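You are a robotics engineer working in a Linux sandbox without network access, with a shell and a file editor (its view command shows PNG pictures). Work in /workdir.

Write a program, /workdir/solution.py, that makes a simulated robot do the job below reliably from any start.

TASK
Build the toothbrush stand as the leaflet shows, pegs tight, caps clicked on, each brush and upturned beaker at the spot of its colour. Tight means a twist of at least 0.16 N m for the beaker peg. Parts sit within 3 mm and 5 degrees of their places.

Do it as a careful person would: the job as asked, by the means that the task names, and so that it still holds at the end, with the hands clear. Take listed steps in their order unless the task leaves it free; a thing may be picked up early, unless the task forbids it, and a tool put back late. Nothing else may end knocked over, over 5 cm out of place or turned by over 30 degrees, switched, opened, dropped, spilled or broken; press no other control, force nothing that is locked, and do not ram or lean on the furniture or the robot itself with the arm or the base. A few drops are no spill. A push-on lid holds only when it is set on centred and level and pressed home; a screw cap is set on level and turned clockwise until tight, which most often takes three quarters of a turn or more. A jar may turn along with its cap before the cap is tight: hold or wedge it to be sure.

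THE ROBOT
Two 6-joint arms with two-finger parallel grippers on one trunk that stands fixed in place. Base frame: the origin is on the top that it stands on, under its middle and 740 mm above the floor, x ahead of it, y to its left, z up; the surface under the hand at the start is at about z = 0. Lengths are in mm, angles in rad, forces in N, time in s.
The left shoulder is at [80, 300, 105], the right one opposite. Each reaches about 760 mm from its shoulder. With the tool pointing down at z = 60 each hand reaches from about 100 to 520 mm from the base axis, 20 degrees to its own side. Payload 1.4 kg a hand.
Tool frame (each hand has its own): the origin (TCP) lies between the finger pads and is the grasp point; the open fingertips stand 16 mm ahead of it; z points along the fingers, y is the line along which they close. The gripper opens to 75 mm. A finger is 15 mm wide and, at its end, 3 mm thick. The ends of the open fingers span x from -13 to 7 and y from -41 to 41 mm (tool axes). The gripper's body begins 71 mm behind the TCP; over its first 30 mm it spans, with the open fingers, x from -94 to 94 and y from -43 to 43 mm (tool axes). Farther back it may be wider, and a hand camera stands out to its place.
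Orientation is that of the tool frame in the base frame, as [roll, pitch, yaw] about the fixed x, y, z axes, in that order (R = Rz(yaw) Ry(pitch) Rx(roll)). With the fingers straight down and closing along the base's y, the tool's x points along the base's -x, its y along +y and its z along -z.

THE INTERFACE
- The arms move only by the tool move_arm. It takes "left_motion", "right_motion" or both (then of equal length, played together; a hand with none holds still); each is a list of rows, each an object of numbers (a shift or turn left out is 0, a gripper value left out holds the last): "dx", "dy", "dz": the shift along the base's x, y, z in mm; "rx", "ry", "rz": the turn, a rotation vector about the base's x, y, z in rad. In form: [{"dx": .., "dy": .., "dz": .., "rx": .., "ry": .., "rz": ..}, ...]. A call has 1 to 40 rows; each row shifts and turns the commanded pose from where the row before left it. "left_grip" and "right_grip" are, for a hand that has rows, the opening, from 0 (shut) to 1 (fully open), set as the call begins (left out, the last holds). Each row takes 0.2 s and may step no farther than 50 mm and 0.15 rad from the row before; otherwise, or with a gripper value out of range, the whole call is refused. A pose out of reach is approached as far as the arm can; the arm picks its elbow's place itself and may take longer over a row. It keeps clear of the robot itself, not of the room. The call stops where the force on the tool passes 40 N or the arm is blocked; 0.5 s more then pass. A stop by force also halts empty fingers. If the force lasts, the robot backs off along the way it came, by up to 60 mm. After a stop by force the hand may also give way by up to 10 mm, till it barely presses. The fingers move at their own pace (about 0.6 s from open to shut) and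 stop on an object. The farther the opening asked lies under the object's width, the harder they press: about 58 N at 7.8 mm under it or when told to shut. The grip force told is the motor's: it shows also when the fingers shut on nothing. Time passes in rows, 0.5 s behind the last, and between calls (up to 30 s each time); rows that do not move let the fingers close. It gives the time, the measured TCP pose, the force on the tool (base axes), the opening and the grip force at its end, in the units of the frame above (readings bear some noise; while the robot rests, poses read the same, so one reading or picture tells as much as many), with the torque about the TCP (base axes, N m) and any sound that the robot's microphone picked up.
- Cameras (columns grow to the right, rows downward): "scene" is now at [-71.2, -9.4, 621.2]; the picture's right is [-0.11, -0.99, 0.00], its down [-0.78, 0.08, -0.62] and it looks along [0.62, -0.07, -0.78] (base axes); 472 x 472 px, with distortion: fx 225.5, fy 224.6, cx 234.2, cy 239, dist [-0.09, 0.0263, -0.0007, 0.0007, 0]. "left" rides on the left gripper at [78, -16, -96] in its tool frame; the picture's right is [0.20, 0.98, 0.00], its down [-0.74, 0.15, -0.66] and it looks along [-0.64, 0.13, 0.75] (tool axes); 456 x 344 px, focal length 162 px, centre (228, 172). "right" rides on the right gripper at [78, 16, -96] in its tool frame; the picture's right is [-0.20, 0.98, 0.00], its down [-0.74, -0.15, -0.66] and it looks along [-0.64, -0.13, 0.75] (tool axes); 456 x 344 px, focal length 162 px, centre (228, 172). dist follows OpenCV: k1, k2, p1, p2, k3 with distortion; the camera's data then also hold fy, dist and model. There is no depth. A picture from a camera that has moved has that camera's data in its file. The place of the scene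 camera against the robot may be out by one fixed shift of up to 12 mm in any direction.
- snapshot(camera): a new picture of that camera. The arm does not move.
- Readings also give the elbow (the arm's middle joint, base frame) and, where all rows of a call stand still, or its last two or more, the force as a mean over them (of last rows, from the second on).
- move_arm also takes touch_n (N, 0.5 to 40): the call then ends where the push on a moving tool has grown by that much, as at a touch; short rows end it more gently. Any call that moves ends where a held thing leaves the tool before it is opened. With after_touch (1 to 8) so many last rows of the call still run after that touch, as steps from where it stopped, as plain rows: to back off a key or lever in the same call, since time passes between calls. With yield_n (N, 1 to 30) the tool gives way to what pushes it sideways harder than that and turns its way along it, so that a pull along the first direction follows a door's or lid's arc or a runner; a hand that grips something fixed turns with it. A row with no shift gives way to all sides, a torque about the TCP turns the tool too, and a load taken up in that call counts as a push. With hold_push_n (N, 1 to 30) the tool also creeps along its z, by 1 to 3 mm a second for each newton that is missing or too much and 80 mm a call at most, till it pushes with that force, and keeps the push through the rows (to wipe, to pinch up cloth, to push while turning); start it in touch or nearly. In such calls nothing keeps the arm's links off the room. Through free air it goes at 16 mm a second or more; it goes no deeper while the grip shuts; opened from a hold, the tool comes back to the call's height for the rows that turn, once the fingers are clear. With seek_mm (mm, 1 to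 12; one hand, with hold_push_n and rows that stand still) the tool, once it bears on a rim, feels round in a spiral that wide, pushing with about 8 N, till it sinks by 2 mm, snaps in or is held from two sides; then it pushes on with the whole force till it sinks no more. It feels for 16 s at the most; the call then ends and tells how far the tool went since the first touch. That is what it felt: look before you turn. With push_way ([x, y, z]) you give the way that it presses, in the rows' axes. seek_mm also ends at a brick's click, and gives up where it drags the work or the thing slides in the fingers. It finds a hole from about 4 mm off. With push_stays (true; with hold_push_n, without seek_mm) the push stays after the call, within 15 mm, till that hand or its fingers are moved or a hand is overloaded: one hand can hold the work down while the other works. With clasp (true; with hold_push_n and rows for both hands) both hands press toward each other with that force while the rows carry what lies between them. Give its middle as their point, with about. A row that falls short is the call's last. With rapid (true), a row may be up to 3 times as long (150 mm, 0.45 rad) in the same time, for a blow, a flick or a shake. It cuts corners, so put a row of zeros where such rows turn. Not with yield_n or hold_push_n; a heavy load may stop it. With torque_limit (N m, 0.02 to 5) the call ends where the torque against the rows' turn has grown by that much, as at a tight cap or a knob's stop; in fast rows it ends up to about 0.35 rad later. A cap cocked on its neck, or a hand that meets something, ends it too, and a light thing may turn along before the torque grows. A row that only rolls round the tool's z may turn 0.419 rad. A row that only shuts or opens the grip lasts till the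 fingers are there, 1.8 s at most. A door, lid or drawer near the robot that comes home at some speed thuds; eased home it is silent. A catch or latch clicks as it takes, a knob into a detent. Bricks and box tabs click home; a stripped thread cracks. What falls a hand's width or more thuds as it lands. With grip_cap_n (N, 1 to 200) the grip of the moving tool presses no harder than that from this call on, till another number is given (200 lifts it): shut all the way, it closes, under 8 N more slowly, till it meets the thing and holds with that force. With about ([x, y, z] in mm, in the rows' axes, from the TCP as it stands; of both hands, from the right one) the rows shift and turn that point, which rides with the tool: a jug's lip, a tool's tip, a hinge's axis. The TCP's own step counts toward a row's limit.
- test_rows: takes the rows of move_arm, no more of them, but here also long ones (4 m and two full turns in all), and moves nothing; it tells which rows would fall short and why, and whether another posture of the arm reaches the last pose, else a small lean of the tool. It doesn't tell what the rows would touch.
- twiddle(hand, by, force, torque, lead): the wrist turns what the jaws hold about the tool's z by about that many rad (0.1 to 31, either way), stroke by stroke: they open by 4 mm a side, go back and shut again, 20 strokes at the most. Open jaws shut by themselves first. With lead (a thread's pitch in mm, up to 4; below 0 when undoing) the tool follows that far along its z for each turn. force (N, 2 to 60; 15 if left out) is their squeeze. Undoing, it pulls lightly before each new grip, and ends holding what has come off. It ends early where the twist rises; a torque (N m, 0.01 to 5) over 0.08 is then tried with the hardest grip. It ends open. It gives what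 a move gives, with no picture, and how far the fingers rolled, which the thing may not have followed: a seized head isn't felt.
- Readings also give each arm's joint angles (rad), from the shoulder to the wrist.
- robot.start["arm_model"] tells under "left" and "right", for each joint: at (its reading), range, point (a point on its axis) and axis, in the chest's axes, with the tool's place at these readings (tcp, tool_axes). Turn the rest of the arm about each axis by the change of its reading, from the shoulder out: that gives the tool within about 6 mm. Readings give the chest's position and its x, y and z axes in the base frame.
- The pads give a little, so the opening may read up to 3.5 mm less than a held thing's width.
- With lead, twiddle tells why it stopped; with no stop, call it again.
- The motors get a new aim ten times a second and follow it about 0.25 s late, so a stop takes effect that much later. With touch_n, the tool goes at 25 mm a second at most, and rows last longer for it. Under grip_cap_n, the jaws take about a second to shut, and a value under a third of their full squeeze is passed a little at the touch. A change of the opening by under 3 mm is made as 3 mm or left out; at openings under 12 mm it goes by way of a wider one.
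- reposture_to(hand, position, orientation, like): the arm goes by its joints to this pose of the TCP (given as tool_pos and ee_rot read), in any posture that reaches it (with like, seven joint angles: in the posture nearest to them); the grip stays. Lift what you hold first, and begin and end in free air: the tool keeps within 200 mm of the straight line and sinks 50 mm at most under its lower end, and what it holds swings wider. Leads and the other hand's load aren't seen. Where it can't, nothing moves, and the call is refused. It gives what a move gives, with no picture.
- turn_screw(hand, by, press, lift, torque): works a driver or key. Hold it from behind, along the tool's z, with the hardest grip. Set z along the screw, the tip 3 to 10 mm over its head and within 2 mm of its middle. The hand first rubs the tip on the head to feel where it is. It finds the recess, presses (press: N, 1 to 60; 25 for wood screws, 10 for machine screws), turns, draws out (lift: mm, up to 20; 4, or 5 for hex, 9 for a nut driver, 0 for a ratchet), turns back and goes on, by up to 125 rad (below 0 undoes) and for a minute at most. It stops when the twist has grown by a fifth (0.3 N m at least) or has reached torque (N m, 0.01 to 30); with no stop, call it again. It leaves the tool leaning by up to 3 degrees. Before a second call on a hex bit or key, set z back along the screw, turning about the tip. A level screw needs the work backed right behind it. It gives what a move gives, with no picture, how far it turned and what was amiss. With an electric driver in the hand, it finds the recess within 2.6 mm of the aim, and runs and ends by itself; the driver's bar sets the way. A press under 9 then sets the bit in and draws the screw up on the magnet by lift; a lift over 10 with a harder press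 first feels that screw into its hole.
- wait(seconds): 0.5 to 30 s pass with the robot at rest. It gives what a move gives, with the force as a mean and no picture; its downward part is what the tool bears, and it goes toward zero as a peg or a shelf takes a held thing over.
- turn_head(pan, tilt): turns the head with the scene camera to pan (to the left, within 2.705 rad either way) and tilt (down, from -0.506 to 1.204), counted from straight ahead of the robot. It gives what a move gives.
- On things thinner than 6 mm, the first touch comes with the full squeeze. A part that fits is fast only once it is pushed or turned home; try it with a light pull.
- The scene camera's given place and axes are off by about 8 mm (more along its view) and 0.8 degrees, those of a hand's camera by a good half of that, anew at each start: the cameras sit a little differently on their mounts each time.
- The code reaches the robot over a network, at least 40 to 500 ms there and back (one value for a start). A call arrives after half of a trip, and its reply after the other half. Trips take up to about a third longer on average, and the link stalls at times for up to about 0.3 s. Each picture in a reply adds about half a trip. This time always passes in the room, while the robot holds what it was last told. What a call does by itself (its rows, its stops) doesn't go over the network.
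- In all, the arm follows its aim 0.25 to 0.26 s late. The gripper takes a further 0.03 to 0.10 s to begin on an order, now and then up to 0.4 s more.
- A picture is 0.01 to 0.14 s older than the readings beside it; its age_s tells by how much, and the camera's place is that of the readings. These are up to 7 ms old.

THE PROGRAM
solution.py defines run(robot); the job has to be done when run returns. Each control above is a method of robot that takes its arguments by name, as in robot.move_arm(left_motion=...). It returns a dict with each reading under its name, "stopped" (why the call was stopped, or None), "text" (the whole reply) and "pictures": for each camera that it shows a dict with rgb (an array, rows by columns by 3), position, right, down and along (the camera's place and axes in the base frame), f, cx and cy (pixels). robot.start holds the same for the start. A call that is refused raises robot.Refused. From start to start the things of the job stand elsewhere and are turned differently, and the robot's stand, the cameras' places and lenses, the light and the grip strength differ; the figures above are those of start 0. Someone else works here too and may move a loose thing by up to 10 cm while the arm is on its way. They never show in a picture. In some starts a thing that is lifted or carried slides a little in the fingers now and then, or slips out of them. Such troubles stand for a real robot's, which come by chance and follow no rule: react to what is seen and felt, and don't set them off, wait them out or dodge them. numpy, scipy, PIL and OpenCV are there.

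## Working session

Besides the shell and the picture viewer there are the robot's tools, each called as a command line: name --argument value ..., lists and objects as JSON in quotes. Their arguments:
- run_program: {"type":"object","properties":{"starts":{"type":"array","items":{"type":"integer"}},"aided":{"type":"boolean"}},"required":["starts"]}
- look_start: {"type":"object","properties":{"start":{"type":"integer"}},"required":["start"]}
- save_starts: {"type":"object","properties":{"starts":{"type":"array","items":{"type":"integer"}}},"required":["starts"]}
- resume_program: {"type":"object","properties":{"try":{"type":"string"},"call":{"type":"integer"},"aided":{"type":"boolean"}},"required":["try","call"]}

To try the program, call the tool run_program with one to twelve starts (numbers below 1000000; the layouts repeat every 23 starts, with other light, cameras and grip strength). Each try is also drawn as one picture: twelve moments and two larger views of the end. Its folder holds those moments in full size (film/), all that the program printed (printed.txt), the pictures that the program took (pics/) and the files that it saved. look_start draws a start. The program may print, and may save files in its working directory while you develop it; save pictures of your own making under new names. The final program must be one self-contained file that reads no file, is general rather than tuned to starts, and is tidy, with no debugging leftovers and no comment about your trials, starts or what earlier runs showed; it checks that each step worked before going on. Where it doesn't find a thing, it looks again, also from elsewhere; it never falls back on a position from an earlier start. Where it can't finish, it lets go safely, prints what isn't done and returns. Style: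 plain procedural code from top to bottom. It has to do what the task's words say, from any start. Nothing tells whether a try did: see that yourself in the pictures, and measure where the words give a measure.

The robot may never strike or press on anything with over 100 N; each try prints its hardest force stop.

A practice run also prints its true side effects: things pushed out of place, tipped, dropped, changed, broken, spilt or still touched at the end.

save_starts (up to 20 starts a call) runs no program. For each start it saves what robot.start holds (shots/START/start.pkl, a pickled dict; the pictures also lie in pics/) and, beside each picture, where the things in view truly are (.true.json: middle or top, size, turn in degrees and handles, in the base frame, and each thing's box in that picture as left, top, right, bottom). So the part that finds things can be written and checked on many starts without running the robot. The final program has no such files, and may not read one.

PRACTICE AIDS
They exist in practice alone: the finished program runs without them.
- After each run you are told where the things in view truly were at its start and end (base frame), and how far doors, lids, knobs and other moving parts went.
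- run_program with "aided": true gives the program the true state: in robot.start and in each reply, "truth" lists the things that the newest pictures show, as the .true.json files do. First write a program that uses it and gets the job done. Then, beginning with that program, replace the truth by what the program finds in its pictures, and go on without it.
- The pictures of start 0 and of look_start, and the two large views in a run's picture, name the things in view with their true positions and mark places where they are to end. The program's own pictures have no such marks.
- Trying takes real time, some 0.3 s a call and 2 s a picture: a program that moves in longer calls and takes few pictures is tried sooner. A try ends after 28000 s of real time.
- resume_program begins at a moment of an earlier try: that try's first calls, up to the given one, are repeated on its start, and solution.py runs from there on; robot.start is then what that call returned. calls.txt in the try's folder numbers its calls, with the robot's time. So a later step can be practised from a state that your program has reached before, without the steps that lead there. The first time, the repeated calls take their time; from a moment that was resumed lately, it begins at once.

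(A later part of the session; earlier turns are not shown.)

run_program --starts '[0,1,3,5]'

```text
start 0: the program ran to its end; ended at 278 s after 159 calls; force stops 0; side effects: none; picture: runs/013_start0/film.png
truly, at the start (base frame, mm): drip dish middle [486.0, 249.0, 10.0], turned 94.0 degrees; brush bridge middle [436.0, -156.0, 6.0], turned 128.0 degrees; bamboo post middle [378.0, 243.0, 65.0], turned -90.0 degrees; bamboo post middle [378.0, 187.0, 65.0], turned -90.0 degrees; green beaker middle [374.0, -525.0, 43.0], turned -119.0 degrees; orange beaker middle [231.0, -334.0, 43.0], turned 126.0 degrees; red toothbrush middle [365.0, -355.0, 97.0], turned -90.0 degrees; yellow toothbrush middle [365.0, -435.0, 97.0], turned -90.0 degrees; pink toothbrush middle [365.0, -315.0, 97.0], turned -90.0 degrees; black toothbrush middle [365.0, -395.0, 97.0], turned -90.0 degrees; post cap middle [132.0, 37.0, 9.0], turned 167.0 degrees; beaker peg middle [163.0, 344.0, 16.0], turned 74.0 degrees; post cap middle [181.0, 238.0, 9.0], turned 179.0 degrees; beaker peg middle [375.0, 317.0, 16.0], turned -45.0 degrees; mouthwash bottle middle [703.0, 470.0, 107.0], turned -95.0 degrees; lid middle [703.0, 470.0, 202.0], turned -95.0 degrees
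truly, at the end (base frame, mm): drip dish middle [258.0, -61.0, 24.0], turned 90.0 degrees; brush bridge middle [436.0, -156.0, 6.0], turned 128.0 degrees; bamboo post middle [378.0, 243.0, 65.0], turned -90.0 degrees; bamboo post middle [258.0, 26.0, 65.0], turned -88.0 degrees; green beaker middle [374.0, -525.0, 43.0], turned -119.0 degrees; orange beaker middle [231.0, -334.0, 43.0], turned 126.0 degrees; red toothbrush middle [365.0, -355.0, 97.0], turned -90.0 degrees; yellow toothbrush middle [365.0, -435.0, 97.0], turned -90.0 degrees; pink toothbrush middle [365.0, -315.0, 97.0], turned -90.0 degrees; black toothbrush middle [365.0, -395.0, 97.0], turned -90.0 degrees; post cap middle [132.0, 37.0, 9.0], turned 167.0 degrees; beaker peg middle [163.0, 344.0, 16.0], turned 74.0 degrees; post cap middle [181.0, 238.0, 9.0], turned 179.0 degrees; beaker peg middle [375.0, 317.0, 16.0], turned -45.0 degrees; stand foot middle [258.0, -60.0, 16.0], turned -90.0 degrees; leaflet middle [650.0, -28.0, 133.0], turned -87.0 degrees
 peck7 [ 1.  -0.   6.8 -7.2  5.7 -3.6] [  0  15 -20  14   3   3] [ 0. -1.  2.]
    held [ 0.421  0.003 -1.476  0.004  0.013  0.   ] 17.5
    held [ 0.415 -0.    -1.461  0.003  0.016  0.001] 17.5
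    land [-1.5 -1.9 12.2 -8.8 10.7  3.1] [ -1   9 -11  16   1  -4] [ 2. -5.  7.]
    rub0 [-0.7 -1.3 12.5 -6.2  9.1 -5.6] [ -2   9 -11  13   0   3] [-2.  3.  0.]
    rub0 [-1.5  2.  12.7  7.  13.4  6.5] [ -1   9 -12   9 -14  -8] [-1.  1.  1.]
    rub0 [-1.2 -0.6 12.6 -3.8  9.2 -5.8] [-1  7 -9 11 -2  5] [ 1. -1.  3.]
    rub0 [ -0.4  -0.2  12.4  -2.5   8.8 -12. ] [ -3   9 -11  11  -3   9] [0. 1. 2.]
    held [ 0.409 -0.006 -1.417  0.004  0.02   0.001] 17.5
    land [ 1.4 -3.3 12.4 -6.6  9.3 -5.8] [ -9  12 -15  15   0  -4] [ 1. -3.  7.]
    rub1 [ -2.5   7.   12.7  22.6  17.5 -11.3] [ -1   9 -11   3 -28  11] [ 1. -1.  2.]
    rub1 [-2.   1.6 12.6  4.8 13.3  2.5] [ -1   8 -10  10 -12  -3] [ 2. -1.  4.]
    rub1 [ -0.5   0.4  12.7   3.    9.9 -11.5] [-5  7 -9  8 -8  7] [1. 1. 4.]
    rub1 [ 0.1  0.6 12.4  6.3  8.6 -5.8] [ -6   6  -8   5 -10   0] [ 1. -1.  5.]
    held [ 0.397 -0.013 -1.513  0.004  0.016  0.001] 17.5
    land [ 2.4  2.3 12.5 -0.4  5.3 -7.5] [ -1  19 -27  12  -3   7] [-0. -1.  4.]
    rub2 [ -4.8  -2.4  11.7  -9.2  24.9 -11.7] [ -3  11 -11  26  -7   9] [ 3. -2.  4.]
    rub2 [-0.4 -1.6 10.9 -6.8 11.4  2.8] [ -3  13 -16  17  -1  -6] [-1.  1.  4.]
    rub2 [-1.3 -1.  10.5 -8.5 11.5 -0.7] [  0  12 -15  17   0   1] [-1. -0.  4.]
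    rub2 [-1.4 -0.5 10.8 -6.8 11.2  3. ] [  1  11 -14  16  -1  -2] [-2.  2.  2.]
    press3 [ -1.6  -1.3   4.4  -5.3   9.  -13.1] [-2  4 -5 11 -1 11] [ 0. -1.  4.]
    press10 [ -1.8  -1.2   1.9  -9.6   9.9 -14.1] [  0   8 -10  15   2  14] [-0.  2.  9.]
    press20 [ -0.1  -2.2  -3.9 -11.1  11.6 -15.8] [ -5  14 -18  20   3  11] [ 0. -2. 18.]
    press3 [-1.2 -0.4 -2.6 -6.5 11.2 -1.4] [  0  12 -15  16  -1   2] [-2.  3.  0.]
    held [ 0.243 -0.01  -2.031  0.004  0.02   0.   ] 17.5
    seen [-1.3 -0.7 -2.2 -9.9 13.7 -0.4] [  0  16 -20  21   0   1] [-2.  3.  0.]
  placed post [ 1.219  0.135 -1.426 -0.004 -0.005 -0.004]
== checkpoint 159 t=278 cpu=14
Traceback (most recent call last):
  File "solution.py", line 1596, in run
    _run(Counted(robot, 0))
    ~~~~^^^^^^^^^^^^^^^^^^^
  File "solution.py", line 1521, in run
    build()
    ~~~~~^^
  File "solution.py", line 1474, in build
    make(choose(tasks_of(step)))
    ~~~~^^^^^^^^^^^^^^^^^^^^^^^^
  File "solution.py", line 1614, in make
    raise SystemExit
SystemExit

END t=278 cpu=14

start 1: the program ran to its end; ended at 323 s after 160 calls; force stops 0; side effects: none; picture: runs/013_start1/film.png
truly, at the start (base frame, mm): drip dish middle [450.0, 70.0, 10.0], turned 63.0 degrees; brush bridge middle [450.0, -171.0, 6.0], turned -60.0 degrees; bamboo post middle [378.0, 193.0, 65.0], turned -90.0 degrees; bamboo post middle [378.0, 137.0, 65.0], turned -90.0 degrees; green beaker middle [293.0, -606.0, 43.0], turned -120.0 degrees; orange beaker middle [216.0, -361.0, 43.0], turned -138.0 degrees; red toothbrush middle [365.0, -405.0, 97.0], turned -90.0 degrees; yellow toothbrush middle [365.0, -485.0, 97.0], turned -90.0 degrees; pink toothbrush middle [365.0, -365.0, 97.0], turned -90.0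 degrees; black toothbrush middle [365.0, -445.0, 97.0], turned -90.0 degrees; post cap middle [284.0, 155.0, 9.0], turned -88.0 degrees; beaker peg middle [205.0, 370.0, 16.0], turned -170.0 degrees; post cap middle [143.0, 222.0, 9.0], turned -115.0 degrees; beaker peg middle [325.0, 313.0, 16.0], turned -108.0 degrees; mouthwash bottle middle [703.0, 420.0, 107.0], turned -95.0 degrees; lid middle [703.0, 420.0, 202.0], turned -95.0 degrees
truly, at the end (base frame, mm): drip dish middle [258.0, -108.0, 27.0], turned 90.0 degrees; brush bridge middle [450.0, -171.0, 6.0], turned -60.0 degrees; bamboo post middle [378.0, 193.0, 65.0], turned -90.0 degrees; bamboo post middle [266.0, -17.0, 78.0], turned -88.0 degrees; green beaker middle [293.0, -606.0, 43.0], turned -120.0 degrees; orange beaker middle [216.0, -361.0, 43.0], turned -138.0 degrees; red toothbrush middle [365.0, -405.0, 97.0], turned -90.0 degrees; yellow toothbrush middle [365.0, -485.0, 97.0], turned -90.0 degrees; pink toothbrush middle [365.0, -365.0, 97.0], turned -90.0 degrees; black toothbrush middle [365.0, -445.0, 97.0], turned -90.0 degrees; post cap middle [284.0, 155.0, 9.0], turned -88.0 degrees; post cap middle [143.0, 222.0, 9.0], turned -115.0 degrees; beaker peg middle [325.0, 313.0, 16.0], turned -108.0 degrees; stand foot middle [258.0, -110.0, 16.0], turned -90.0 degrees; leaflet middle [670.0, -171.0, 133.0], turned -89.0 degrees
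  -1  -1] [ 2. -4.  8.]
    peck7 [ 0.6  0.6  8.6 -2.1  1.6 -2.9] [  1   8 -12   7   1   4] [-0. -0.  2.]
    held [ 0.805 -0.22  -1.024 -0.002  0.013 -0.002] 17.5
    held [ 0.752 -0.196 -0.939 -0.001  0.016 -0.003] 17.5
    land [ 1.9  0.7 12.4 -1.4  2.6 -3.7] [ -1  14 -22  11   0   3] [ 0. -1.  4.]
    rub0 [-1.6 -0.3 10.6  0.1 11.9  4.3] [ -2   9 -12  13  -6  -6] [-0.  1. -0.]
    rub0 [ 0.2  0.5  9.8  3.2  6.6 -1. ] [ -3   8 -12   8  -6  -2] [ 2. -3.  1.]
    rub0 [-0.2  0.1  8.2  2.1 10.5  4.4] [ -3  12 -17  13  -7  -7] [-1.  3. -1.]
    rub0 [  0.    0.5   8.1   0.1   7.9 -11.7] [ -2  11 -17  12  -4   9] [-1.  1.  0.]
    held [ 0.686 -0.188 -0.91   0.001  0.015 -0.004] 17.5
    land [-0.5  2.4 12.2 -0.7  0.1 -2.9] [ 6  5 -7  3  1  8] [ 0. -2.  6.]
    rub1 [ 0.6 -1.2 11.9 -7.7 -1.2 -4.6] [ 1  4 -6  5  7  5] [ 2. -2.  3.]
    rub1 [0.  0.7 9.3 2.7 6.4 5.5] [ -1   8 -12   8  -6  -7] [-2.  1. -1.]
    rub1 [-0.1 -0.6  8.1 -0.9  7.8  2.9] [ -3   9 -14  11  -3  -5] [ 0. -0.  1.]
    rub1 [  0.4   0.8   7.7  -4.2   5.5 -13.7] [  0  13 -20  14   1  14] [-2.  1. -1.]
    held [ 0.66  -0.176 -0.922  0.001  0.015 -0.004] 17.5
    land [-0.5 -2.  12.1 -0.2  2.4 -2.4] [-4 -4  7 -1 -1 -2] [ 2. -5.  7.]
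    rub2 [ 2.4  6.6 12.2 28.9 -3.4  5. ] [ -2   0  -1 -17 -24  -7] [-3.  3.  2.]
    rub2 [ -7.9 -15.5  12.4 -47.5  29.2  12.9] [ -6   5   1  44  27 -18] [0. 2. 1.]
    rub2 [ 2.2 -2.3 11.8 -1.5 -1.3  4.4] [ -6   3  -6   2   2 -10] [-3.  0.  4.]
    rub2 [-6.7  9.7 12.3 37.  24.1  5. ] [  3  -1   4  -2 -44  -2] [ 1. -2.  5.]
    press3 [-5.3  8.  11.9 40.  14.2 -0.3] [ -2 -15  25 -19 -42  -1] [ 2. -3. 10.]
    press10 [-5.3  7.9 11.3 38.6 11.8 -3. ] [ -1 -17  28 -21 -39   3] [-2.  4. 12.]
    press20 [-4.8  7.2 10.1 35.7 15.2 -2.9] [ -2 -10  18 -13 -39   1] [-1. -1. 24.]
    press3 [-4.7  7.2 11.8 36.6 11.3 -6.3] [ -2 -16  26 -19 -37   5] [ 2. -2.  9.]
    held [ 0.566 -0.145 -0.963  0.002  0.022 -0.004] 17.5
    seen [-6.1  8.7 12.6 36.5 17.2 -2.9] [  1 -10  18 -12 -40   5] [ 2. -2.  9.]
  placed post [-6.799  8.717 12.714  0.001  0.004  0.003]
== checkpoint 160 t=323 cpu=11
Traceback (most recent call last):
  File "solution.py", line 1596, in run
    _run(Counted(robot, 0))
    ~~~~^^^^^^^^^^^^^^^^^^^
  File "solution.py", line 1521, in run
    build()
    ~~~~~^^
  File "solution.py", line 1474, in build
    make(choose(tasks_of(step)))
    ~~~~^^^^^^^^^^^^^^^^^^^^^^^^
  File "solution.py", line 1614, in make
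    raise SystemExit
SystemExit

END t=323 cpu=11

start 3: the program ran to its end; ended at 276 s after 154 calls; force stops 0; side effects: none; picture: runs/013_start3/film.png
truly, at the start (base frame, mm): drip dish middle [416.0, 31.0, 10.0], turned -21.0 degrees; brush bridge middle [433.0, -171.0, 6.0], turned 114.0 degrees; bamboo post middle [378.0, 243.0, 65.0], turned -90.0 degrees; bamboo post middle [378.0, 187.0, 65.0], turned -90.0 degrees; green beaker middle [230.0, -504.0, 43.0], turned 167.0 degrees; orange beaker middle [121.0, -169.0, 43.0], turned 175.0 degrees; red toothbrush middle [365.0, -355.0, 97.0], turned -90.0 degrees; yellow toothbrush middle [368.0, -431.0, 97.0], turned -105.0 degrees; pink toothbrush middle [365.0, -315.0, 97.0], turned -90.0 degrees; black toothbrush middle [365.0, -395.0, 97.0], turned -90.0 degrees; post cap middle [159.0, 152.0, 9.0], turned -36.0 degrees; beaker peg middle [276.0, 324.0, 16.0], turned -22.0 degrees; post cap middle [272.0, 191.0, 9.0], turned 90.0 degrees; beaker peg middle [447.0, 283.0, 16.0], turned 96.0 degrees; mouthwash bottle middle [703.0, 470.0, 107.0], turned -95.0 degrees; lid middle [703.0, 470.0, 202.0], turned -95.0 degrees
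truly, at the end (base frame, mm): drip dish middle [258.0, -60.0, 24.0], turned -90.0 degrees; brush bridge middle [433.0, -171.0, 6.0], turned 114.0 degrees; bamboo post middle [378.0, 243.0, 65.0], turned -90.0 degrees; bamboo post middle [258.0, 26.0, 65.0], turned -88.0 degrees; green beaker middle [230.0, -504.0, 43.0], turned 167.0 degrees; orange beaker middle [121.0, -169.0, 43.0], turned 175.0 degrees; red toothbrush middle [365.0, -355.0, 97.0], turned -90.0 degrees; yellow toothbrush middle [368.0, -431.0, 97.0], turned -105.0 degrees; pink toothbrush middle [365.0, -315.0, 97.0], turned -90.0 degrees; black toothbrush middle [365.0, -395.0, 97.0], turned -90.0 degrees; post cap middle [159.0, 152.0, 9.0], turned -36.0 degrees; beaker peg middle [276.0, 324.0, 16.0], turned -22.0 degrees; post cap middle [272.0, 191.0, 9.0], turned 90.0 degrees; beaker peg middle [447.0, 283.0, 16.0], turned 96.0 degrees; stand foot middle [258.0, -60.0, 16.0], turned -90.0 degrees; leaflet middle [640.0, -121.0, 133.0], turned -97.0 degrees
]
    peck6 [ 0.3  0.5 11.6 -3.6  1.1  1.9] [ 2  6 -9  6  2  0] [ 2. -2.  5.]
    peck7 [-0.2 -0.8 12.4 -2.   4.8 -1.3] [-2  4 -5  6 -1 -1] [ 2. -4.  7.]
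    held [-0.059 -0.062 -0.265 -0.002  0.003  0.001] 17.5
    held [-0.087 -0.063 -0.235 -0.001  0.001  0.   ] 17.5
    land [-2.4  1.1 12.3 -4.1  7.6  5.2] [ 6  7 -8 10 -1  1] [ 0. -2.  5.]
    rub0 [-0.7 -0.1 12.4 -4.5  3.3  9.9] [ 3  5 -7  7  2 -7] [ 1. -1.  2.]
    rub0 [-1.4  1.8 12.5  2.3  5.  12.6] [ 4  4 -6  4 -5 -8] [0. 0. 2.]
    rub0 [ 1.9 -1.4 12.3 -8.3 -4.7  2.1] [ 0  5 -7  4  9 -2] [ 1. -2.  2.]
    rub0 [-1.  -0.1 12.  -5.   4.1  2.1] [ 3  5 -6  8  2  0] [-1.  1. -1.]
    held [-0.118 -0.063 -0.178  0.     0.001 -0.   ] 17.5
    land [-2.8 -1.7 12.  -9.3  9.9  1. ] [ 2  4 -4 13  2  1] [ 2. -4.  6.]
    rub1 [-1.  -2.  12.2 -8.6  4.6 -6.8] [-1  3 -4  9  4  6] [-1.  2.  2.]
    rub1 [ 1.2  2.9 12.  -0.9 -6.6 -7.1] [ 6  4 -8 -2  5 13] [ 0. -0.  3.]
    rub1 [ -1.4  -0.4   9.7  -9.1   3.1 -11. ] [ 3  4 -5  9  5 15] [-1.  3. -2.]
    rub1 [  0.7   0.6   8.  -10.3  -3.1  16.7] [  9  10 -14   8  10  -8] [-0.  2.  0.]
    held [-0.139 -0.061 -0.162  0.001  0.003 -0.   ] 17.5
    land [-0.1  2.4 12.3 -4.7  2.8  4.1] [  7  13 -18  10   2   3] [-1. -2.  4.]
    rub2 [ -0.7  -1.1  12.2 -12.6   1.9  -0.2] [ 4  7 -9 11  9  5] [ 4. -3.  6.]
    rub2 [ 2.1  0.8 11.4 -5.6 -5.6 -9.4] [  3   7 -11   3   8  12] [ 1. -2.  6.]
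    rub2 [-2.7 -0.2 11.9 -8.3 11.1 -6.2] [  3   9 -10  15   0   9] [ 2. -2.  4.]
    rub2 [  1.9  -0.1  11.2 -10.3  -6.7   3.8] [  5   7 -11   5  12   1] [1. 2. 4.]
    press3 [ 0.5 -0.4 -0.7 -7.9 -0.9  2.4] [ 3  6 -9  6  7  1] [0. 1. 2.]
    press10 [ 0.4 -0.3 -1.1 -7.8  0.1 -0.3] [ 3  7 -9  7  6  3] [ 0. -1. 10.]
    press20 [ 0.9 -1.1 -1.7 -8.7  2.9 -0.1] [  0  10 -14  11   5   0] [-0.  1. 18.]
    press3 [-0.3  0.7 -0.7 -8.4  1.3  6. ] [  6   9 -12   9   6   0] [-1.  2.  2.]
    held [-0.157 -0.046 -0.236  0.     0.002 -0.001] 17.5
    seen [ 0.1  0.1 -1.1 -5.9  2.   3.6] [  3   7 -10   8   4  -1] [-1.  2.  2.]
  placed post [ 0.145  0.113 -0.627 -0.004 -0.005  0.002]
== checkpoint 154 t=276 cpu=12
Traceback (most recent call last):
  File "solution.py", line 1596, in run
    _run(Counted(robot, 0))
    ~~~~^^^^^^^^^^^^^^^^^^^
  File "solution.py", line 1521, in run
    build()
    ~~~~~^^
  File "solution.py", line 1474, in build
    make(choose(tasks_of(step)))
    ~~~~^^^^^^^^^^^^^^^^^^^^^^^^
  File "solution.py", line 1614, in make
    raise SystemExit
SystemExit

END t=276 cpu=12

start 5: the program ran to its end; ended at 316 s after 160 calls; force stops 0; side effects: none; picture: runs/013_start5/film.png
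truly, at the start (base frame, mm): drip dish middle [417.0, 32.0, 10.0], turned -165.0 degrees; brush bridge middle [90.0, -80.0, 6.0], turned 88.0 degrees; bamboo post middle [378.0, 243.0, 65.0], turned -90.0 degrees; bamboo post middle [378.0, 187.0, 65.0], turned -90.0 degrees; green beaker middle [220.0, -451.0, 43.0], turned 92.0 degrees; orange beaker middle [198.0, -353.0, 43.0], turned -29.0 degrees; red toothbrush middle [365.0, -355.0, 97.0], turned -90.0 degrees; yellow toothbrush middle [363.0, -435.0, 97.0], turned -105.0 degrees; pink toothbrush middle [365.0, -315.0, 97.0], turned -90.0 degrees; black toothbrush middle [362.0, -395.0, 96.0], turned -100.0 degrees; post cap middle [262.0, 165.0, 9.0], turned -92.0 degrees; beaker peg middle [356.0, 429.0, 16.0], turned -55.0 degrees; post cap middle [189.0, 199.0, 9.0], turned -101.0 degrees; beaker peg middle [467.0, 313.0, 16.0], turned 83.0 degrees; mouthwash bottle middle [703.0, 470.0, 107.0], turned -95.0 degrees; stand foot middle [258.0, -60.0, 16.0], turned -90.0 degrees
truly, at the end (base frame, mm): drip dish middle [258.0, -60.0, 26.0], turned 90.0 degrees; brush bridge middle [90.0, -80.0, 6.0], turned 88.0 degrees; bamboo post middle [378.0, 243.0, 65.0], turned -90.0 degrees; bamboo post middle [258.0, 26.0, 65.0], turned -89.0 degrees; green beaker middle [220.0, -451.0, 43.0], turned 92.0 degrees; orange beaker middle [198.0, -353.0, 43.0], turned -29.0 degrees; red toothbrush middle [365.0, -355.0, 97.0], turned -90.0 degrees; yellow toothbrush middle [363.0, -435.0, 97.0], turned -105.0 degrees; pink toothbrush middle [365.0, -315.0, 97.0], turned -90.0 degrees; black toothbrush middle [362.0, -395.0, 96.0], turned -100.0 degrees; post cap middle [262.0, 165.0, 9.0], turned -92.0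 degrees; post cap middle [189.0, 199.0, 9.0], turned -101.0 degrees; beaker peg middle [467.0, 313.0, 16.0], turned 83.0 degrees; stand foot middle [258.0, -60.0, 16.0], turned -90.0 degrees; leaflet middle [659.0, -69.0, 133.0], turned -94.0 degrees
.1 -2.8 -1.2] [ 4  1 -1  0  5  6] [-1. -1.  2.]
    peck7 [-0.7 -1.4 12.6 -2.6  3.6  1.3] [-2  0  0  4  0 -3] [ 2. -4.  8.]
    held [ 1.736 -0.073 -3.296 -0.     0.002  0.   ] 17.6
    held [ 1.732 -0.071 -3.322  0.    -0.    -0.   ] 17.6
    land [ 3.7  2.9 13.1  1.1 -7.7 -3.2] [  3  10 -15  -2   3   6] [-1. -1.  3.]
    rub0 [ -4.8  -4.9  12.9 -14.4  19.7  13.6] [ -2   5  -3  22   2 -15] [ 1. -2.  4.]
    rub0 [-3.9 -3.5 12.8 -9.6 15.6  9.4] [ -1   3  -1  16   0 -11] [-0. -1.  4.]
    rub0 [-3.5 -0.8 12.9  2.8 15.8  8. ] [ -3   2  -1  10 -11 -11] [-0.  1.  3.]
    rub0 [  6.    1.8  12.8  12.9 -10.9   0.6] [ -8   4  -8 -12  -5  -8] [ 1. -1.  3.]
    held [ 1.757 -0.07  -3.329  0.001  0.001 -0.001] 17.6
    land [-0.6  3.7 12.5  5.8 -2.9 -4.8] [ 6 -1  1 -6 -3 11] [ 0. -1.  4.]
    rub1 [ -0.6  -7.7  13.  -16.8   7.   11.1] [ -8   1   1  13  11 -19] [1. 0. 2.]
    rub1 [-1.4 -2.5 13.  -4.3  7.5 -3.6] [-4  1  0  7  0 -1] [ 1. -3.  6.]
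    rub1 [-0.7 -0.5 12.6  0.2  5.8 -1.6] [-2  3 -3  5 -3 -1] [ 0. -1.  2.]
    rub1 [  1.4   1.4  12.1   1.5   0.  -14.4] [-1  6 -8  2 -1 13] [ 1. -0.  4.]
    held [ 1.845 -0.08  -3.416  0.002  0.003 -0.001] 17.6
    land [ 0.5 -1.5 12.7  6.7 -3.2  0. ] [-7 -9 12 -9 -4 -7] [-0.  0.  1.]
    rub2 [ 0.6  0.5 11.8  5.1  3.5  2. ] [-4  4 -5  1 -6 -5] [ 2. -4.  5.]
    rub2 [-0.2 -0.6  8.6 -2.   7.3 -5.3] [-3  7 -9  9 -2  2] [-0.  3. -1.]
    rub2 [  1.5  -1.2   6.4  -5.1   4.8 -12.8] [ -5  10 -14  10   2   8] [-1.  1. -1.]
    rub2 [ -0.7   0.3   6.4  -7.9   9.3 -13.6] [  1  13 -16  15   2  15] [-2.  1.  0.]
    press3 [ 0.9 -0.6 -0.4 -4.3  5.3  1.1] [ -2  10 -14  10   1  -3] [ 1. -1.  3.]
    press10 [ 0.4  0.4 -1.2 -5.6  4.7  0.2] [  2  11 -15  10   2   2] [ 2. -1. 10.]
    press20 [ 1.3 -1.  -2.3 -2.1  0.4 -0.1] [-3  4 -6  3  2 -3] [-1.  2. 17.]
    press3 [ 1.3 -1.  -0.2  2.1  1.4 -3.4] [-6  2 -3  1 -2 -3] [-0.  0.  3.]
    held [ 1.901 -0.048 -3.465  0.002  0.002 -0.001] 17.6
    seen [ 0.1  0.  -0.   3.3 -0.7 -1.8] [-2 -3  4 -3 -2  0] [-0.  0.  3.]
  placed post [ 0.253 -0.283  0.485 -0.003 -0.005  0.   ]
== checkpoint 160 t=315 cpu=11
Traceback (most recent call last):
  File "solution.py", line 1596, in run
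    _run(Counted(robot, 0))
    ~~~~^^^^^^^^^^^^^^^^^^^
  File "solution.py", line 1521, in run
    build()
    ~~~~~^^
  File "solution.py", line 1474, in build
    make(choose(tasks_of(step)))
    ~~~~^^^^^^^^^^^^^^^^^^^^^^^^
  File "solution.py", line 1614, in make
    raise SystemExit
SystemExit

END t=315 cpu=11
```

```bash
cd /workdir; ls; wc -l src/*.py dev/*.py; ls runs
```

```text
dev
pics
runs
shots
solution.py
src
start0
v
   111 src/a_geometry.py
   115 src/b_parts.py
   116 src/c_arm.py
   113 src/d_filter.py
   223 src/e_vision.py
   128 src/f_find.py
    98 src/g_plan.py
   126 src/h_move.py
   208 src/i_survey.py
   102 src/j_grasp.py
   144 src/k_steps.py
    30 src/y_setup.py
     7 src/z_run.py
    27 dev/an1.py
    12 dev/an10.py
    24 dev/an11.py
    14 dev/an12.py
    16 dev/an13.py
    18 dev/an14.py
    19 dev/an2.py
    65 dev/an3.py
    65 dev/an3g.py
    38 dev/an4.py
    47 dev/an5.py
    23 dev/an6.py
    39 dev/an7.py
     9 dev/an8.py
    14 dev/an9.py
    10 dev/build.py
    93 dev/dims.py
    39 dev/e1.py
    44 dev/e2.py
     3 dev/ed.py
    39 dev/fake.py
   129 dev/fakebot.py
    32 dev/fitkin.py
    20 dev/h.py
    67 dev/lib0.py
    12 dev/mont.py
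    21 dev/plot.py
    23 dev/st.py
    18 dev/t1.py
    36 dev/t2.py
    19 dev/t3.py
    15 dev/t4.py
    10 dev/t5.py
    20 dev/t6.py
    12 dev/t7.py
    23 dev/t8.py
    15 dev/t9.py
     8 dev/t_colors.py
    98 dev/tail.py
    71 dev/vis0.py
     4 dev/x1.py
    37 dev/x2.py
    45 dev/x3.py
    72 dev/x4.py
  2986 total
002_start1
004_start0
005_start0
006_start0
006_start11
006_start3
006_start8
007_start3
008_start0
008_start10
008_start3
008_start9
009_start0
009_start9
010_start0
011_start0
011_start1
012_start0
012_start1
012_start3
012_start5
013_start0
013_start1
013_start3
013_start5
```

```bash
cd /workdir; cat src/a_geometry.py src/b_parts.py src/c_arm.py
```

```text
"""Builds the toothbrush stand with two arms.

Every thing is a few convex solids whose outlines are fitted to the pictures. One Kalman
filter holds the places of the things together with the errors of arms and cameras.
Lengths are in mm, angles in rad, and a pose is a 4 x 4 matrix.
"""
from types import SimpleNamespace as Bag

import cv2
import numpy as np
from numpy.linalg import inv, norm
from scipy.ndimage import binary_fill_holes
from scipy.optimize import linear_sum_assignment
from scipy.sparse.csgraph import dijkstra
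from scipy.spatial.distance import cdist
from scipy.spatial.transform import Rotation

PI = np.pi
X, Y, Z = 0, 1, 2
RANDOM = np.random.default_rng(0)
cv2.setNumThreads(1)


# ---------------------------------------------------------------- geometry

def pose_of(rotation, position):
    pose = np.zeros(np.broadcast_shapes(np.shape(rotation)[:-2], np.shape(position)[:-1]) + (4, 4))
    pose[..., :3, :3], pose[..., :3, 3], pose[..., 3, 3] = rotation, position, 1
    return pose


def shift(x=0.0, y=0.0, z=0.0):
    return pose_of(np.eye(3), np.stack(np.broadcast_arrays(x, y, z), -1))


def turn(axis, angle):
    i, j = (axis + 1) % 3, (axis + 2) % 3
    pose = np.zeros(np.shape(angle) + (4, 4))
    pose[..., i, i] = pose[..., j, j] = np.cos(angle)
    pose[..., j, i] = np.sin(angle)
    pose[..., i, j] = -pose[..., j, i]
    pose[..., axis, axis] = pose[..., 3, 3] = 1
    return pose


def twist(step):
    """The pose for a shift followed by a rotation vector."""
    step = np.asarray(step, float)
    return pose_of(Rotation.from_rotvec(step[..., 3:]).as_matrix(), step[..., :3])


def untwist(pose):
    return np.concatenate([pose[..., :3, 3], Rotation.from_matrix(pose[..., :3, :3]).as_rotvec()], -1)


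def adjoint(pose):
    """Takes a small twist from the pose's own axes to those of its parent."""
    (x, y, z), rotation = pose[:3, 3], pose[:3, :3]
    out = np.zeros((6, 6))
    out[:3, :3] = out[3:, 3:] = rotation
    out[:3, 3:] = np.array([[0, -z, y], [z, 0, -x], [-y, x, 0]]) @ rotation
    return out


def carry(pose, points):
    return np.asarray(points) @ np.swapaxes(pose[..., :3, :3], -1, -2) + (
        pose[..., None, :3, 3] if pose.ndim > 2 else pose[:3, 3])


def unit(vectors):
    return vectors / (norm(vectors, axis=-1, keepdims=True) + 1e-12)


def loft(low, high, role="body"):
    """The convex solid between two polygons.

    A "body" has its thing's paint, and so has a "smooth" one, which shows no creases. A "mark" is a hole or a
    spot on a face. A "blind" solid is only in the way.
    """
    low, high = np.array(low, float), np.array(high, float)
    n = len(low)
    i, j = np.arange(n), (np.arange(n) + 1) % n
    corners = np.r_[low, high]
    centre = corners.mean(0)
    middles = np.r_[(low + low[j] + high + high[j]) / 4, [low.mean(0), high.mean(0)]]
    ends = [np.cross(end[1] - end[0], end[2] - end[1]) for end in (low, high)]
    normals = unit(np.r_[np.cross(low[j] - low + high[j] - high, high - low + high[j] - low[j]), ends])
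    normals *= np.sign(((middles - centre) * normals).sum(1))[:, None]
    edges = np.r_[np.c_[i, j, i, 0 * i + n], np.c_[i + n, j + n, i, 0 * i + n + 1], np.c_[j, j + n, i, j]]
    return Bag(corners=corners, centre=centre, radius=norm(corners - centre, axis=1).max(), middles=middles,
               normals=normals, offsets=(normals * middles).sum(1), edges=edges, role=role,
               sharp=(normals[edges[:, 2]] * normals[edges[:, 3]]).sum(1) < 0.7)


def box(x, y, low, high, length, width, role="body"):
    ring = np.array([(-1, -1), (1, -1), (1, 1), (-1, 1)]) * [length / 2, width / 2] + [x, y]
    return loft(np.c_[ring, [low] * 4], np.c_[ring, [high] * 4], role)


def cone(x, y, low, high, lower_width, upper_width, role="body"):
    angles = np.arange(24) * PI / 12
    ring = np.c_[np.cos(angles), np.sin(angles)] * 0.503
    return loft(np.c_[ring * lower_width + [x, y], [low] * 24], np.c_[ring * upper_width + [x, y], [high] * 24], role)


def disc(x, y, z, width):
    return cone(x, y, z - 0.02, z + 0.02, width, width, "mark")


def patch(x, y, z, length, width):
    return box(x, y, z - 0.02, z + 0.02, length, width, "mark")


# ---------------------------------------------------------------- the parts

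# Ranges of red-over-blue, greenness and lightness, as logarithms taken against the table.
PAINTS = {
    "table": [(-0.06, 0.05), (-0.02, 0.02), (-0.8, 0.6)],
    "cream": [(0.37, 0.55), (0.0, 0.06), (-0.8, 0.9)],
    "white": [(0.24, 0.35), (-0.01, 0.03), (-0.3, 0.9)],
    "paper": [(0.33, 0.45), (-0.01, 0.03), (-0.3, 0.9)],
    "dark": [(-0.1, 0.45), (-0.1, 0.1), (-4.0, -0.62)],
    "wood": [(0.68, 1.05), (0.02, 0.15), (-1.1, 0.5)],
    "green": [(0.05, 0.3), (0.27, 0.5), (-1.2, 0.5)],
    "orange": [(1.08, 2.0), (0.0, 0.18), (-1.2, 0.7)],
    "yellow": [(1.0, 2.5), (0.27, 0.85), (-1.2, 0.7)],
    "pink": [(0.35, 0.7), (-0.45, -0.22), (-0.6, 0.7)],
    "red": [(0.95, 2.0), (-0.7, -0.28), (-1.4, 0.3)],
}
MODEL_ERROR = np.array([0.15, 0.15, 0.15, 0.0015, 0.0015, 0.0015])
FOOT_TOP, SOCKET_X, STUD_X, BRUSH_X = 20.5, 86.0, 145.3, (-54, -18, 18, 54)

SPOTS = np.array([(x, -31.8, FOOT_TOP) for x in BRUSH_X] + [(x, -36.3, FOOT_TOP) for x in (-STUD_X, STUD_X)])
SPOT_PAINTS = ["red", "yellow", "pink", "dark", "green", "orange"]

FOOT = [box(0, 0, 0.5, FOOT_TOP, 359.7, 89.6), patch(0, 0, FOOT_TOP, 141.4, 33.25)] \
    + [disc(x, -31.8, FOOT_TOP, 13.6) for x in BRUSH_X] \
    + [solid for side in (-1, 1) for solid in (
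        patch(side * SOCKET_X, 0, FOOT_TOP, 12.7, 12.7), disc(side * STUD_X, -36.3, FOOT_TOP, 12.8),
        cone(side * STUD_X, 0, FOOT_TOP, 31, 6, 6, "blind"))]
LEAFLET = [loft(*[[(x, -96, 0), (x, 57, 265), (x, -93, 0)] for x in (-210, 210)], "smooth"),
           loft(*[[(x, -90, 0), (x, 50, 250), (x, 96, 0)] for x in (-150, 150)], "blind")]
HOLDER = [box(0, 0, 0.5, 20, 109.7, 39.9)]
RACK = [box(0, 0, 0.5, 50, 168.2, 39.7)]
DISH = [box(0, 0, 0.5, 18.2, 140, 32)] + [disc(x, 0, 18.2, 15.3) for x in BRUSH_X]
POST = [box(0, 0, 0, 13, 12, 12), cone(0, 0, 13, 93.3, 18.7, 18.7), cone(0, 0, 93.3, 114.3, 8.85, 8.85)]
BRIDGE = [box(0, 0, 0.5, 12, 203.7, 33.65)] + [disc(x, 0, 12, 16.55) for x in BRUSH_X] \
    + [disc(x, 0, 12, 9.3) for x in (-SOCKET_X, SOCKET_X)]
CAP = [cone(0, 0, 0.5, 16.5, 20.6, 20.9)]
PEG = [cone(0, 0, 0, 12.2, 27.85, 27.85), cone(0, 0, 12.2, 82.5, 11.6, 11.6), cone(0, 0, 82.5, 94.9, 34.8, 34.8)]
BEAKER = [cone(0, 0, 0.3, 86.2, 55.5, 45.8)]
BRUSH = [cone(0, 0, 0, 119, 11.2, 11.2, "smooth"), cone(0, 0, 119, 154.5, 11.2, 4, "smooth"),
         box(0, 0, 154.5, 185, 11.5, 3, "smooth"), box(0, -7, 157, 183, 11, 10, "blind"),
         box(0, -6.3, 96.5, 118.5, 6, 0.04, "mark")]


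def lying(lower_radius, upper_radius, span, start=0.0):
    """A round thing on its side, resting on two rims that are span apart; the lower one is at height start on it."""
    return shift(z=lower_radius * np.cos(np.arctan2(upper_radius - lower_radius, span))) \
        @ turn(Y, PI / 2 - np.arctan2(upper_radius - lower_radius, span)) @ shift(z=-start)


def upside_down(height):
    return shift(z=height) @ turn(X, PI)


def surface_points(solids, spacing):
    """Points along all edges of the solids, thinned out to about the given spacing."""
    points = []
    for solid in solids:
        for start, end in solid.corners[solid.edges[:, :2]] if solid.role != "mark" else []:
            points += list(np.linspace(start, end, 2 + int(norm(end - start) / spacing)))
    kept = [points[0]]
    for point in points:
        if norm(kept - point, axis=1).min() > 0.6 * spacing:
            kept.append(point)
    return np.array(kept)


def kind(solids, symmetry, rests=(), spacing=9.0, coarse=1, holds=(), turns=24, squeeze=200, spare=7.0):
    """A kind of thing. It looks the same in symmetry many turns about its z, and starts in the first of its rests.

    Each hold is (x, z, width, reach): a point of the thing that comes between the pads, reach mm ahead of the TCP.
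    """
    return Bag(solids=solids, symmetry=symmetry, rests=list(rests) or [shift()], coarse=coarse, holds=holds, turns=turns,
               squeeze=squeeze, spare=spare, grasps=None,
               points=surface_points(solids[:1] if coarse > 1 else solids, spacing))


KINDS = {
    "foot": kind(FOOT, 1, spacing=25),
    "leaflet": kind(LEAFLET, 1, spacing=40, coarse=15),
    "rack": kind(RACK, 2),
    "holder": kind(HOLDER, 2),
    "dish": kind(DISH, 2, holds=[(x, 13, 32, 10) for x in (0, -36, 36)], turns=2),
    "post": kind(POST, 4, [lying(9.5, 9.5, 80)], holds=[(0, 75, 19, 4)]),
    "bridge": kind(BRIDGE, 2, holds=[(x, 8, 34, 10) for x in (0, -36, 36)], turns=2),
    "cap": kind(CAP, 24, holds=[(0, 10, 21, 9)]),
    "peg": kind(PEG, 24, [lying(14, 18, 82.5), shift()], holds=[(0, 88.7, 35.5, reach) for reach in (4, -3)]),
    "beaker": kind(BEAKER, 24, holds=[(0, 66, 49, 4)], squeeze=14),
    "brush": kind(BRUSH, 1, [lying(6, 6, 100)], holds=[(0, 112, 11.5, 6)], spare=5),
}
INVENTORY = [("foot", "cream"), ("leaflet", "paper"), ("rack", "wood"), ("holder", "wood"), ("post", "wood"),
             ("post", "wood"), ("brush", "red"), ("brush", "yellow"), ("brush", "pink"), ("brush", "dark"),
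             ("bridge", "wood"), ("dish", "white"), ("beaker", "green"), ("beaker", "orange"), ("peg", "white"),
             ("peg", "white"), ("cap", "dark"), ("cap", "dark")]
FIXTURES = {"post": ("holder", (-28, 28), 7.0), "brush": ("rack", (-60, -20, 20, 60), 4.0)}


def joint(depth, ends=((0, 0, 0),), tilts=(-0.3, 0.6), care=0.5):
    """How a thing goes into its place: how deep, which of its points must meet, and how far the hand may tilt to it."""
    return Bag(depth=depth, lift=max(depth + 14, 24), ends=np.array(ends, float), tilts=tilts, care=care)


JOINTS = {
    "table": joint(0, tilts=(-PI, PI), care=0),
    "holder": joint(13, tilts=(-PI, PI), care=0),
    "rack": joint(46, tilts=(-0.3, 1.35), care=0),
    "dish": joint(6, [(-70, 0, 0), (70, 0, 0)]),
    "post": joint(13, tilts=(-0.55, 0.95)),
    "bridge": joint(21, [(-SOCKET_X, 0, 0), (SOCKET_X, 0, 0)]),
    "cap": joint(9),
    "peg": joint(10.5, tilts=(0, 0)),
    "beaker": joint(84, tilts=(-0.6, 1.1)),
    "brush": joint(86, tilts=(-0.3, 1.35)),
}


# ---------------------------------------------------------------- the arms

UPPER_ARM, FOREARM, CRANK, WRIST = 264.1, 252.3, 0.2407, 72.9
LINKS = [shift(), shift(x=20), shift(z=UPPER_ARM), shift(-FOREARM * np.sin(CRANK), 0, FOREARM * np.cos(CRANK)),
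         shift(z=WRIST), shift()]
AXES = [Z, Y, Y, Y, X, Z]
FLANGE_TO_TCP = shift(44, 0, 167.7)
LOWEST = np.array([-2.5, -1.45, 0.35, -1.47, -1.35, -1.98])
HIGHEST = np.array([2.5, 1.95, 2.9, 1.475, 1.35, 1.98])
LEEWAY = 0.03
FRICTION = np.array([0.008, 0.017, 0.013, 0.010, 0.011, 0.012])
STIFFNESS = np.array([80, 80, 80, 10, 10, 10]) * 1000.0
BACKLASH = np.array([0.0026, 0.0008, 0.0004, 0.001, 0.002, 0.0028])
WANDER = np.array([0.001, 0.001, 0.0012, 0.002, 0.002, 0.002])
FULL_GAP = 75.0

# Balls (x, y, z, radius) that cover the robot: per link in its frame, the hand in the tool's, a finger from its pad.
LINK_BALLS = [(1, 0, 0, z, 41) for z in (40, 85, 130, 175)] + [(1, 0, 0, 215, 50)] \
    + [(2, x, y, z, 46) for x, z in ((0, 0), (-55, 25)) for y in (-22, 22)] \
    + [(2, -60, 0, z, 39) for z in (75, 115, 155, 195)] \
    + [(3, 0, 0, 0, 44), (3, -35, 0, 30, 38), (3, -52, 0, 73, 40)]
HAND_BALLS = [(-44, 0, z, 35) for z in (-168, -140, -115)] + [(x, y, -88, 25) for x in (-68, -20) for y in (-18, 18)] \
    + [(x, y, -76, 14) for x in (-82, -44, -4) for y in (-32, 32)]
CAMERA_BALLS = [(86, 17, -104, 21), (58, 12, -110, 13), (32, 8, -113, 13), (6, 4, -116, 13)]
FINGER_BALLS = [(2, 1.5, 13, 3), (3, 2, 7, 4), (-4, 2, 7, 4), (2, 2.5, -1, 5), (-10, 2.5, -1, 5)] \
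    + [(x, 3, -12, 6.5) for x in (1, -10, -21)] + [(x, 5, -26, 9) for x in (-1, -18, -35)] \
    + [(x, 8, -42, 12) for x in (-3, -28, -53)] + [(x, 12, -59, 14) for x in (-3, -30, -58, -85)]
# Cuts through a finger: z, its camera side, its back edge, its thickness.
FINGER_CUTS = [(12.1, 6.2, -4.8, 2.65), (0, 6.9, -16, 4.5), (-15, 7.4, -25.9, 6.7), (-35, 8.5, -39.4, 13.7), (-58, 9, -90, 30)]


def chain(base, joints):
    """The frames of the six links and of the tool."""
    frames, pose = [], base
    for k in range(6):
        pose = pose @ LINKS[k] @ turn(AXES[k], joints[..., k])
        frames.append(pose)
    return frames + [pose @ FLANGE_TO_TCP]


def solve(base, tool):
    """The joint angles for tool poses, NaN where they are out of reach."""
    flange = inv(base) @ tool @ inv(FLANGE_TO_TCP)
    x, y, z = np.moveaxis(flange[..., :3, 3], -1, 0)
    swing = np.arctan2(y, x)
    hand = turn(Z, -swing) @ flange
    pitch = (np.arctan2(hand[..., 0, 2], hand[..., 2, 2]) + 1) % (2 * PI) - 1
    out, up = np.hypot(x, y) - 20 - WRIST * np.sin(pitch), z - WRIST * np.cos(pitch)
    cosine = (out ** 2 + up ** 2 - UPPER_ARM ** 2 - FOREARM ** 2) / (2 * UPPER_ARM * FOREARM)
    bend = np.arccos(np.where(np.abs(cosine) <= 1, cosine, np.nan))
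    shoulder = np.arctan2(out, up) - np.arctan2(FOREARM * np.sin(bend), UPPER_ARM + FOREARM * cosine)
    return np.stack([swing, shoulder, bend + CRANK, pitch - shoulder - bend - CRANK,
                     -np.arcsin(np.clip(hand[..., 1, 2], -1, 1)), np.arctan2(hand[..., 1, 0], hand[..., 1, 1])], -1)


def weights(joints):
    """The torque of gravity on each joint, in N m."""
    pitch = joints[..., 1:4].sum(-1)
    wrist = (0.79 + 0.47 * np.cos(joints[..., 4])) * np.sin(pitch)
    elbow = wrist + 4.8 * np.sin(joints[..., 1] + joints[..., 2] - CRANK)
    side = 0.47 * np.sin(joints[..., 4]) * np.cos(pitch)
    return np.stack([0 * side, elbow + 7.8 * np.sin(joints[..., 1]), elbow, wrist, side, 0 * side], -1)


def joint_errors(arm, joints):
    offset, sag, wander = arm.errors.reshape(3, 6)
    return offset + sag * weights(joints) + wander


def true_frames(arm, joints):
    return chain(arm.base.pose, joints + joint_errors(arm, joints))


def tool_now(arm):
    return true_frames(arm, arm.joints)[6]


def joints_for(arm, tool, leeway=LEEWAY, lean=0.2):
    """What the joints read when the tool truly has these poses; NaN beyond their limits.

    Where the wrist cannot bend down far enough, the tool leans outward, by up to lean.
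    """
    def readings(tool):
        joints = solve(arm.base.pose, tool)
        return joints - joint_errors(arm, joints - arm.errors[:6])

    joints = readings(tool)
    excess = np.clip(np.nan_to_num(joints[..., 3]) - HIGHEST[3] - leeway + 0.005, 0, lean)
    if excess.any():
        outward = turn(Z, np.nan_to_num(joints[..., 0]))
        leaning = outward @ turn(Y, -excess) @ inv(outward) @ tool
        joints = readings(pose_of(leaning[..., :3, :3], tool[..., :3, 3]))
    return np.where(((joints > LOWEST - leeway) & (joints < HIGHEST + leeway)).all(-1, keepdims=True), joints, np.nan)


def hand_balls(arm, gap):
    finger = np.array(FINGER_BALLS) + [0, gap / 2, 0, 0]
    return np.r_[HAND_BALLS, np.array(CAMERA_BALLS) * [1, arm.sign, 1, 1], finger, finger * [1, -1, 1, 1]]


def robot_balls(arm, joints, on_tool):
    """Centres and radii of the balls on the links, followed by those on the tool."""
    frames, links = true_frames(arm, joints), np.array(LINK_BALLS, float)
    centres = [carry(frames[k], links[links[:, 0] == k, 1:4]) for k in (1, 2, 3)] + [carry(frames[6], on_tool[:, :3])]
    return np.concatenate(centres, -2), np.r_[links[:, 4], on_tool[:, 3]]


def hand_solids(gap):
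    solids = [box(-42, 0, -101, -58, 104, 130, "blind"), cone(-44, 0, -170, -101, 62, 62, "blind")]
    for side in (-1, 1):
        cuts = [[(front, side * gap / 2, z), (front, side * (gap / 2 + thickness), z), (back, side * gap / 2, z)]
                for z, front, back, thickness in FINGER_CUTS]
        solids += [loft(cuts[k], cuts[k + 1], "smooth" if k < 3 else "blind") for k in range(4)]
    return solids
```

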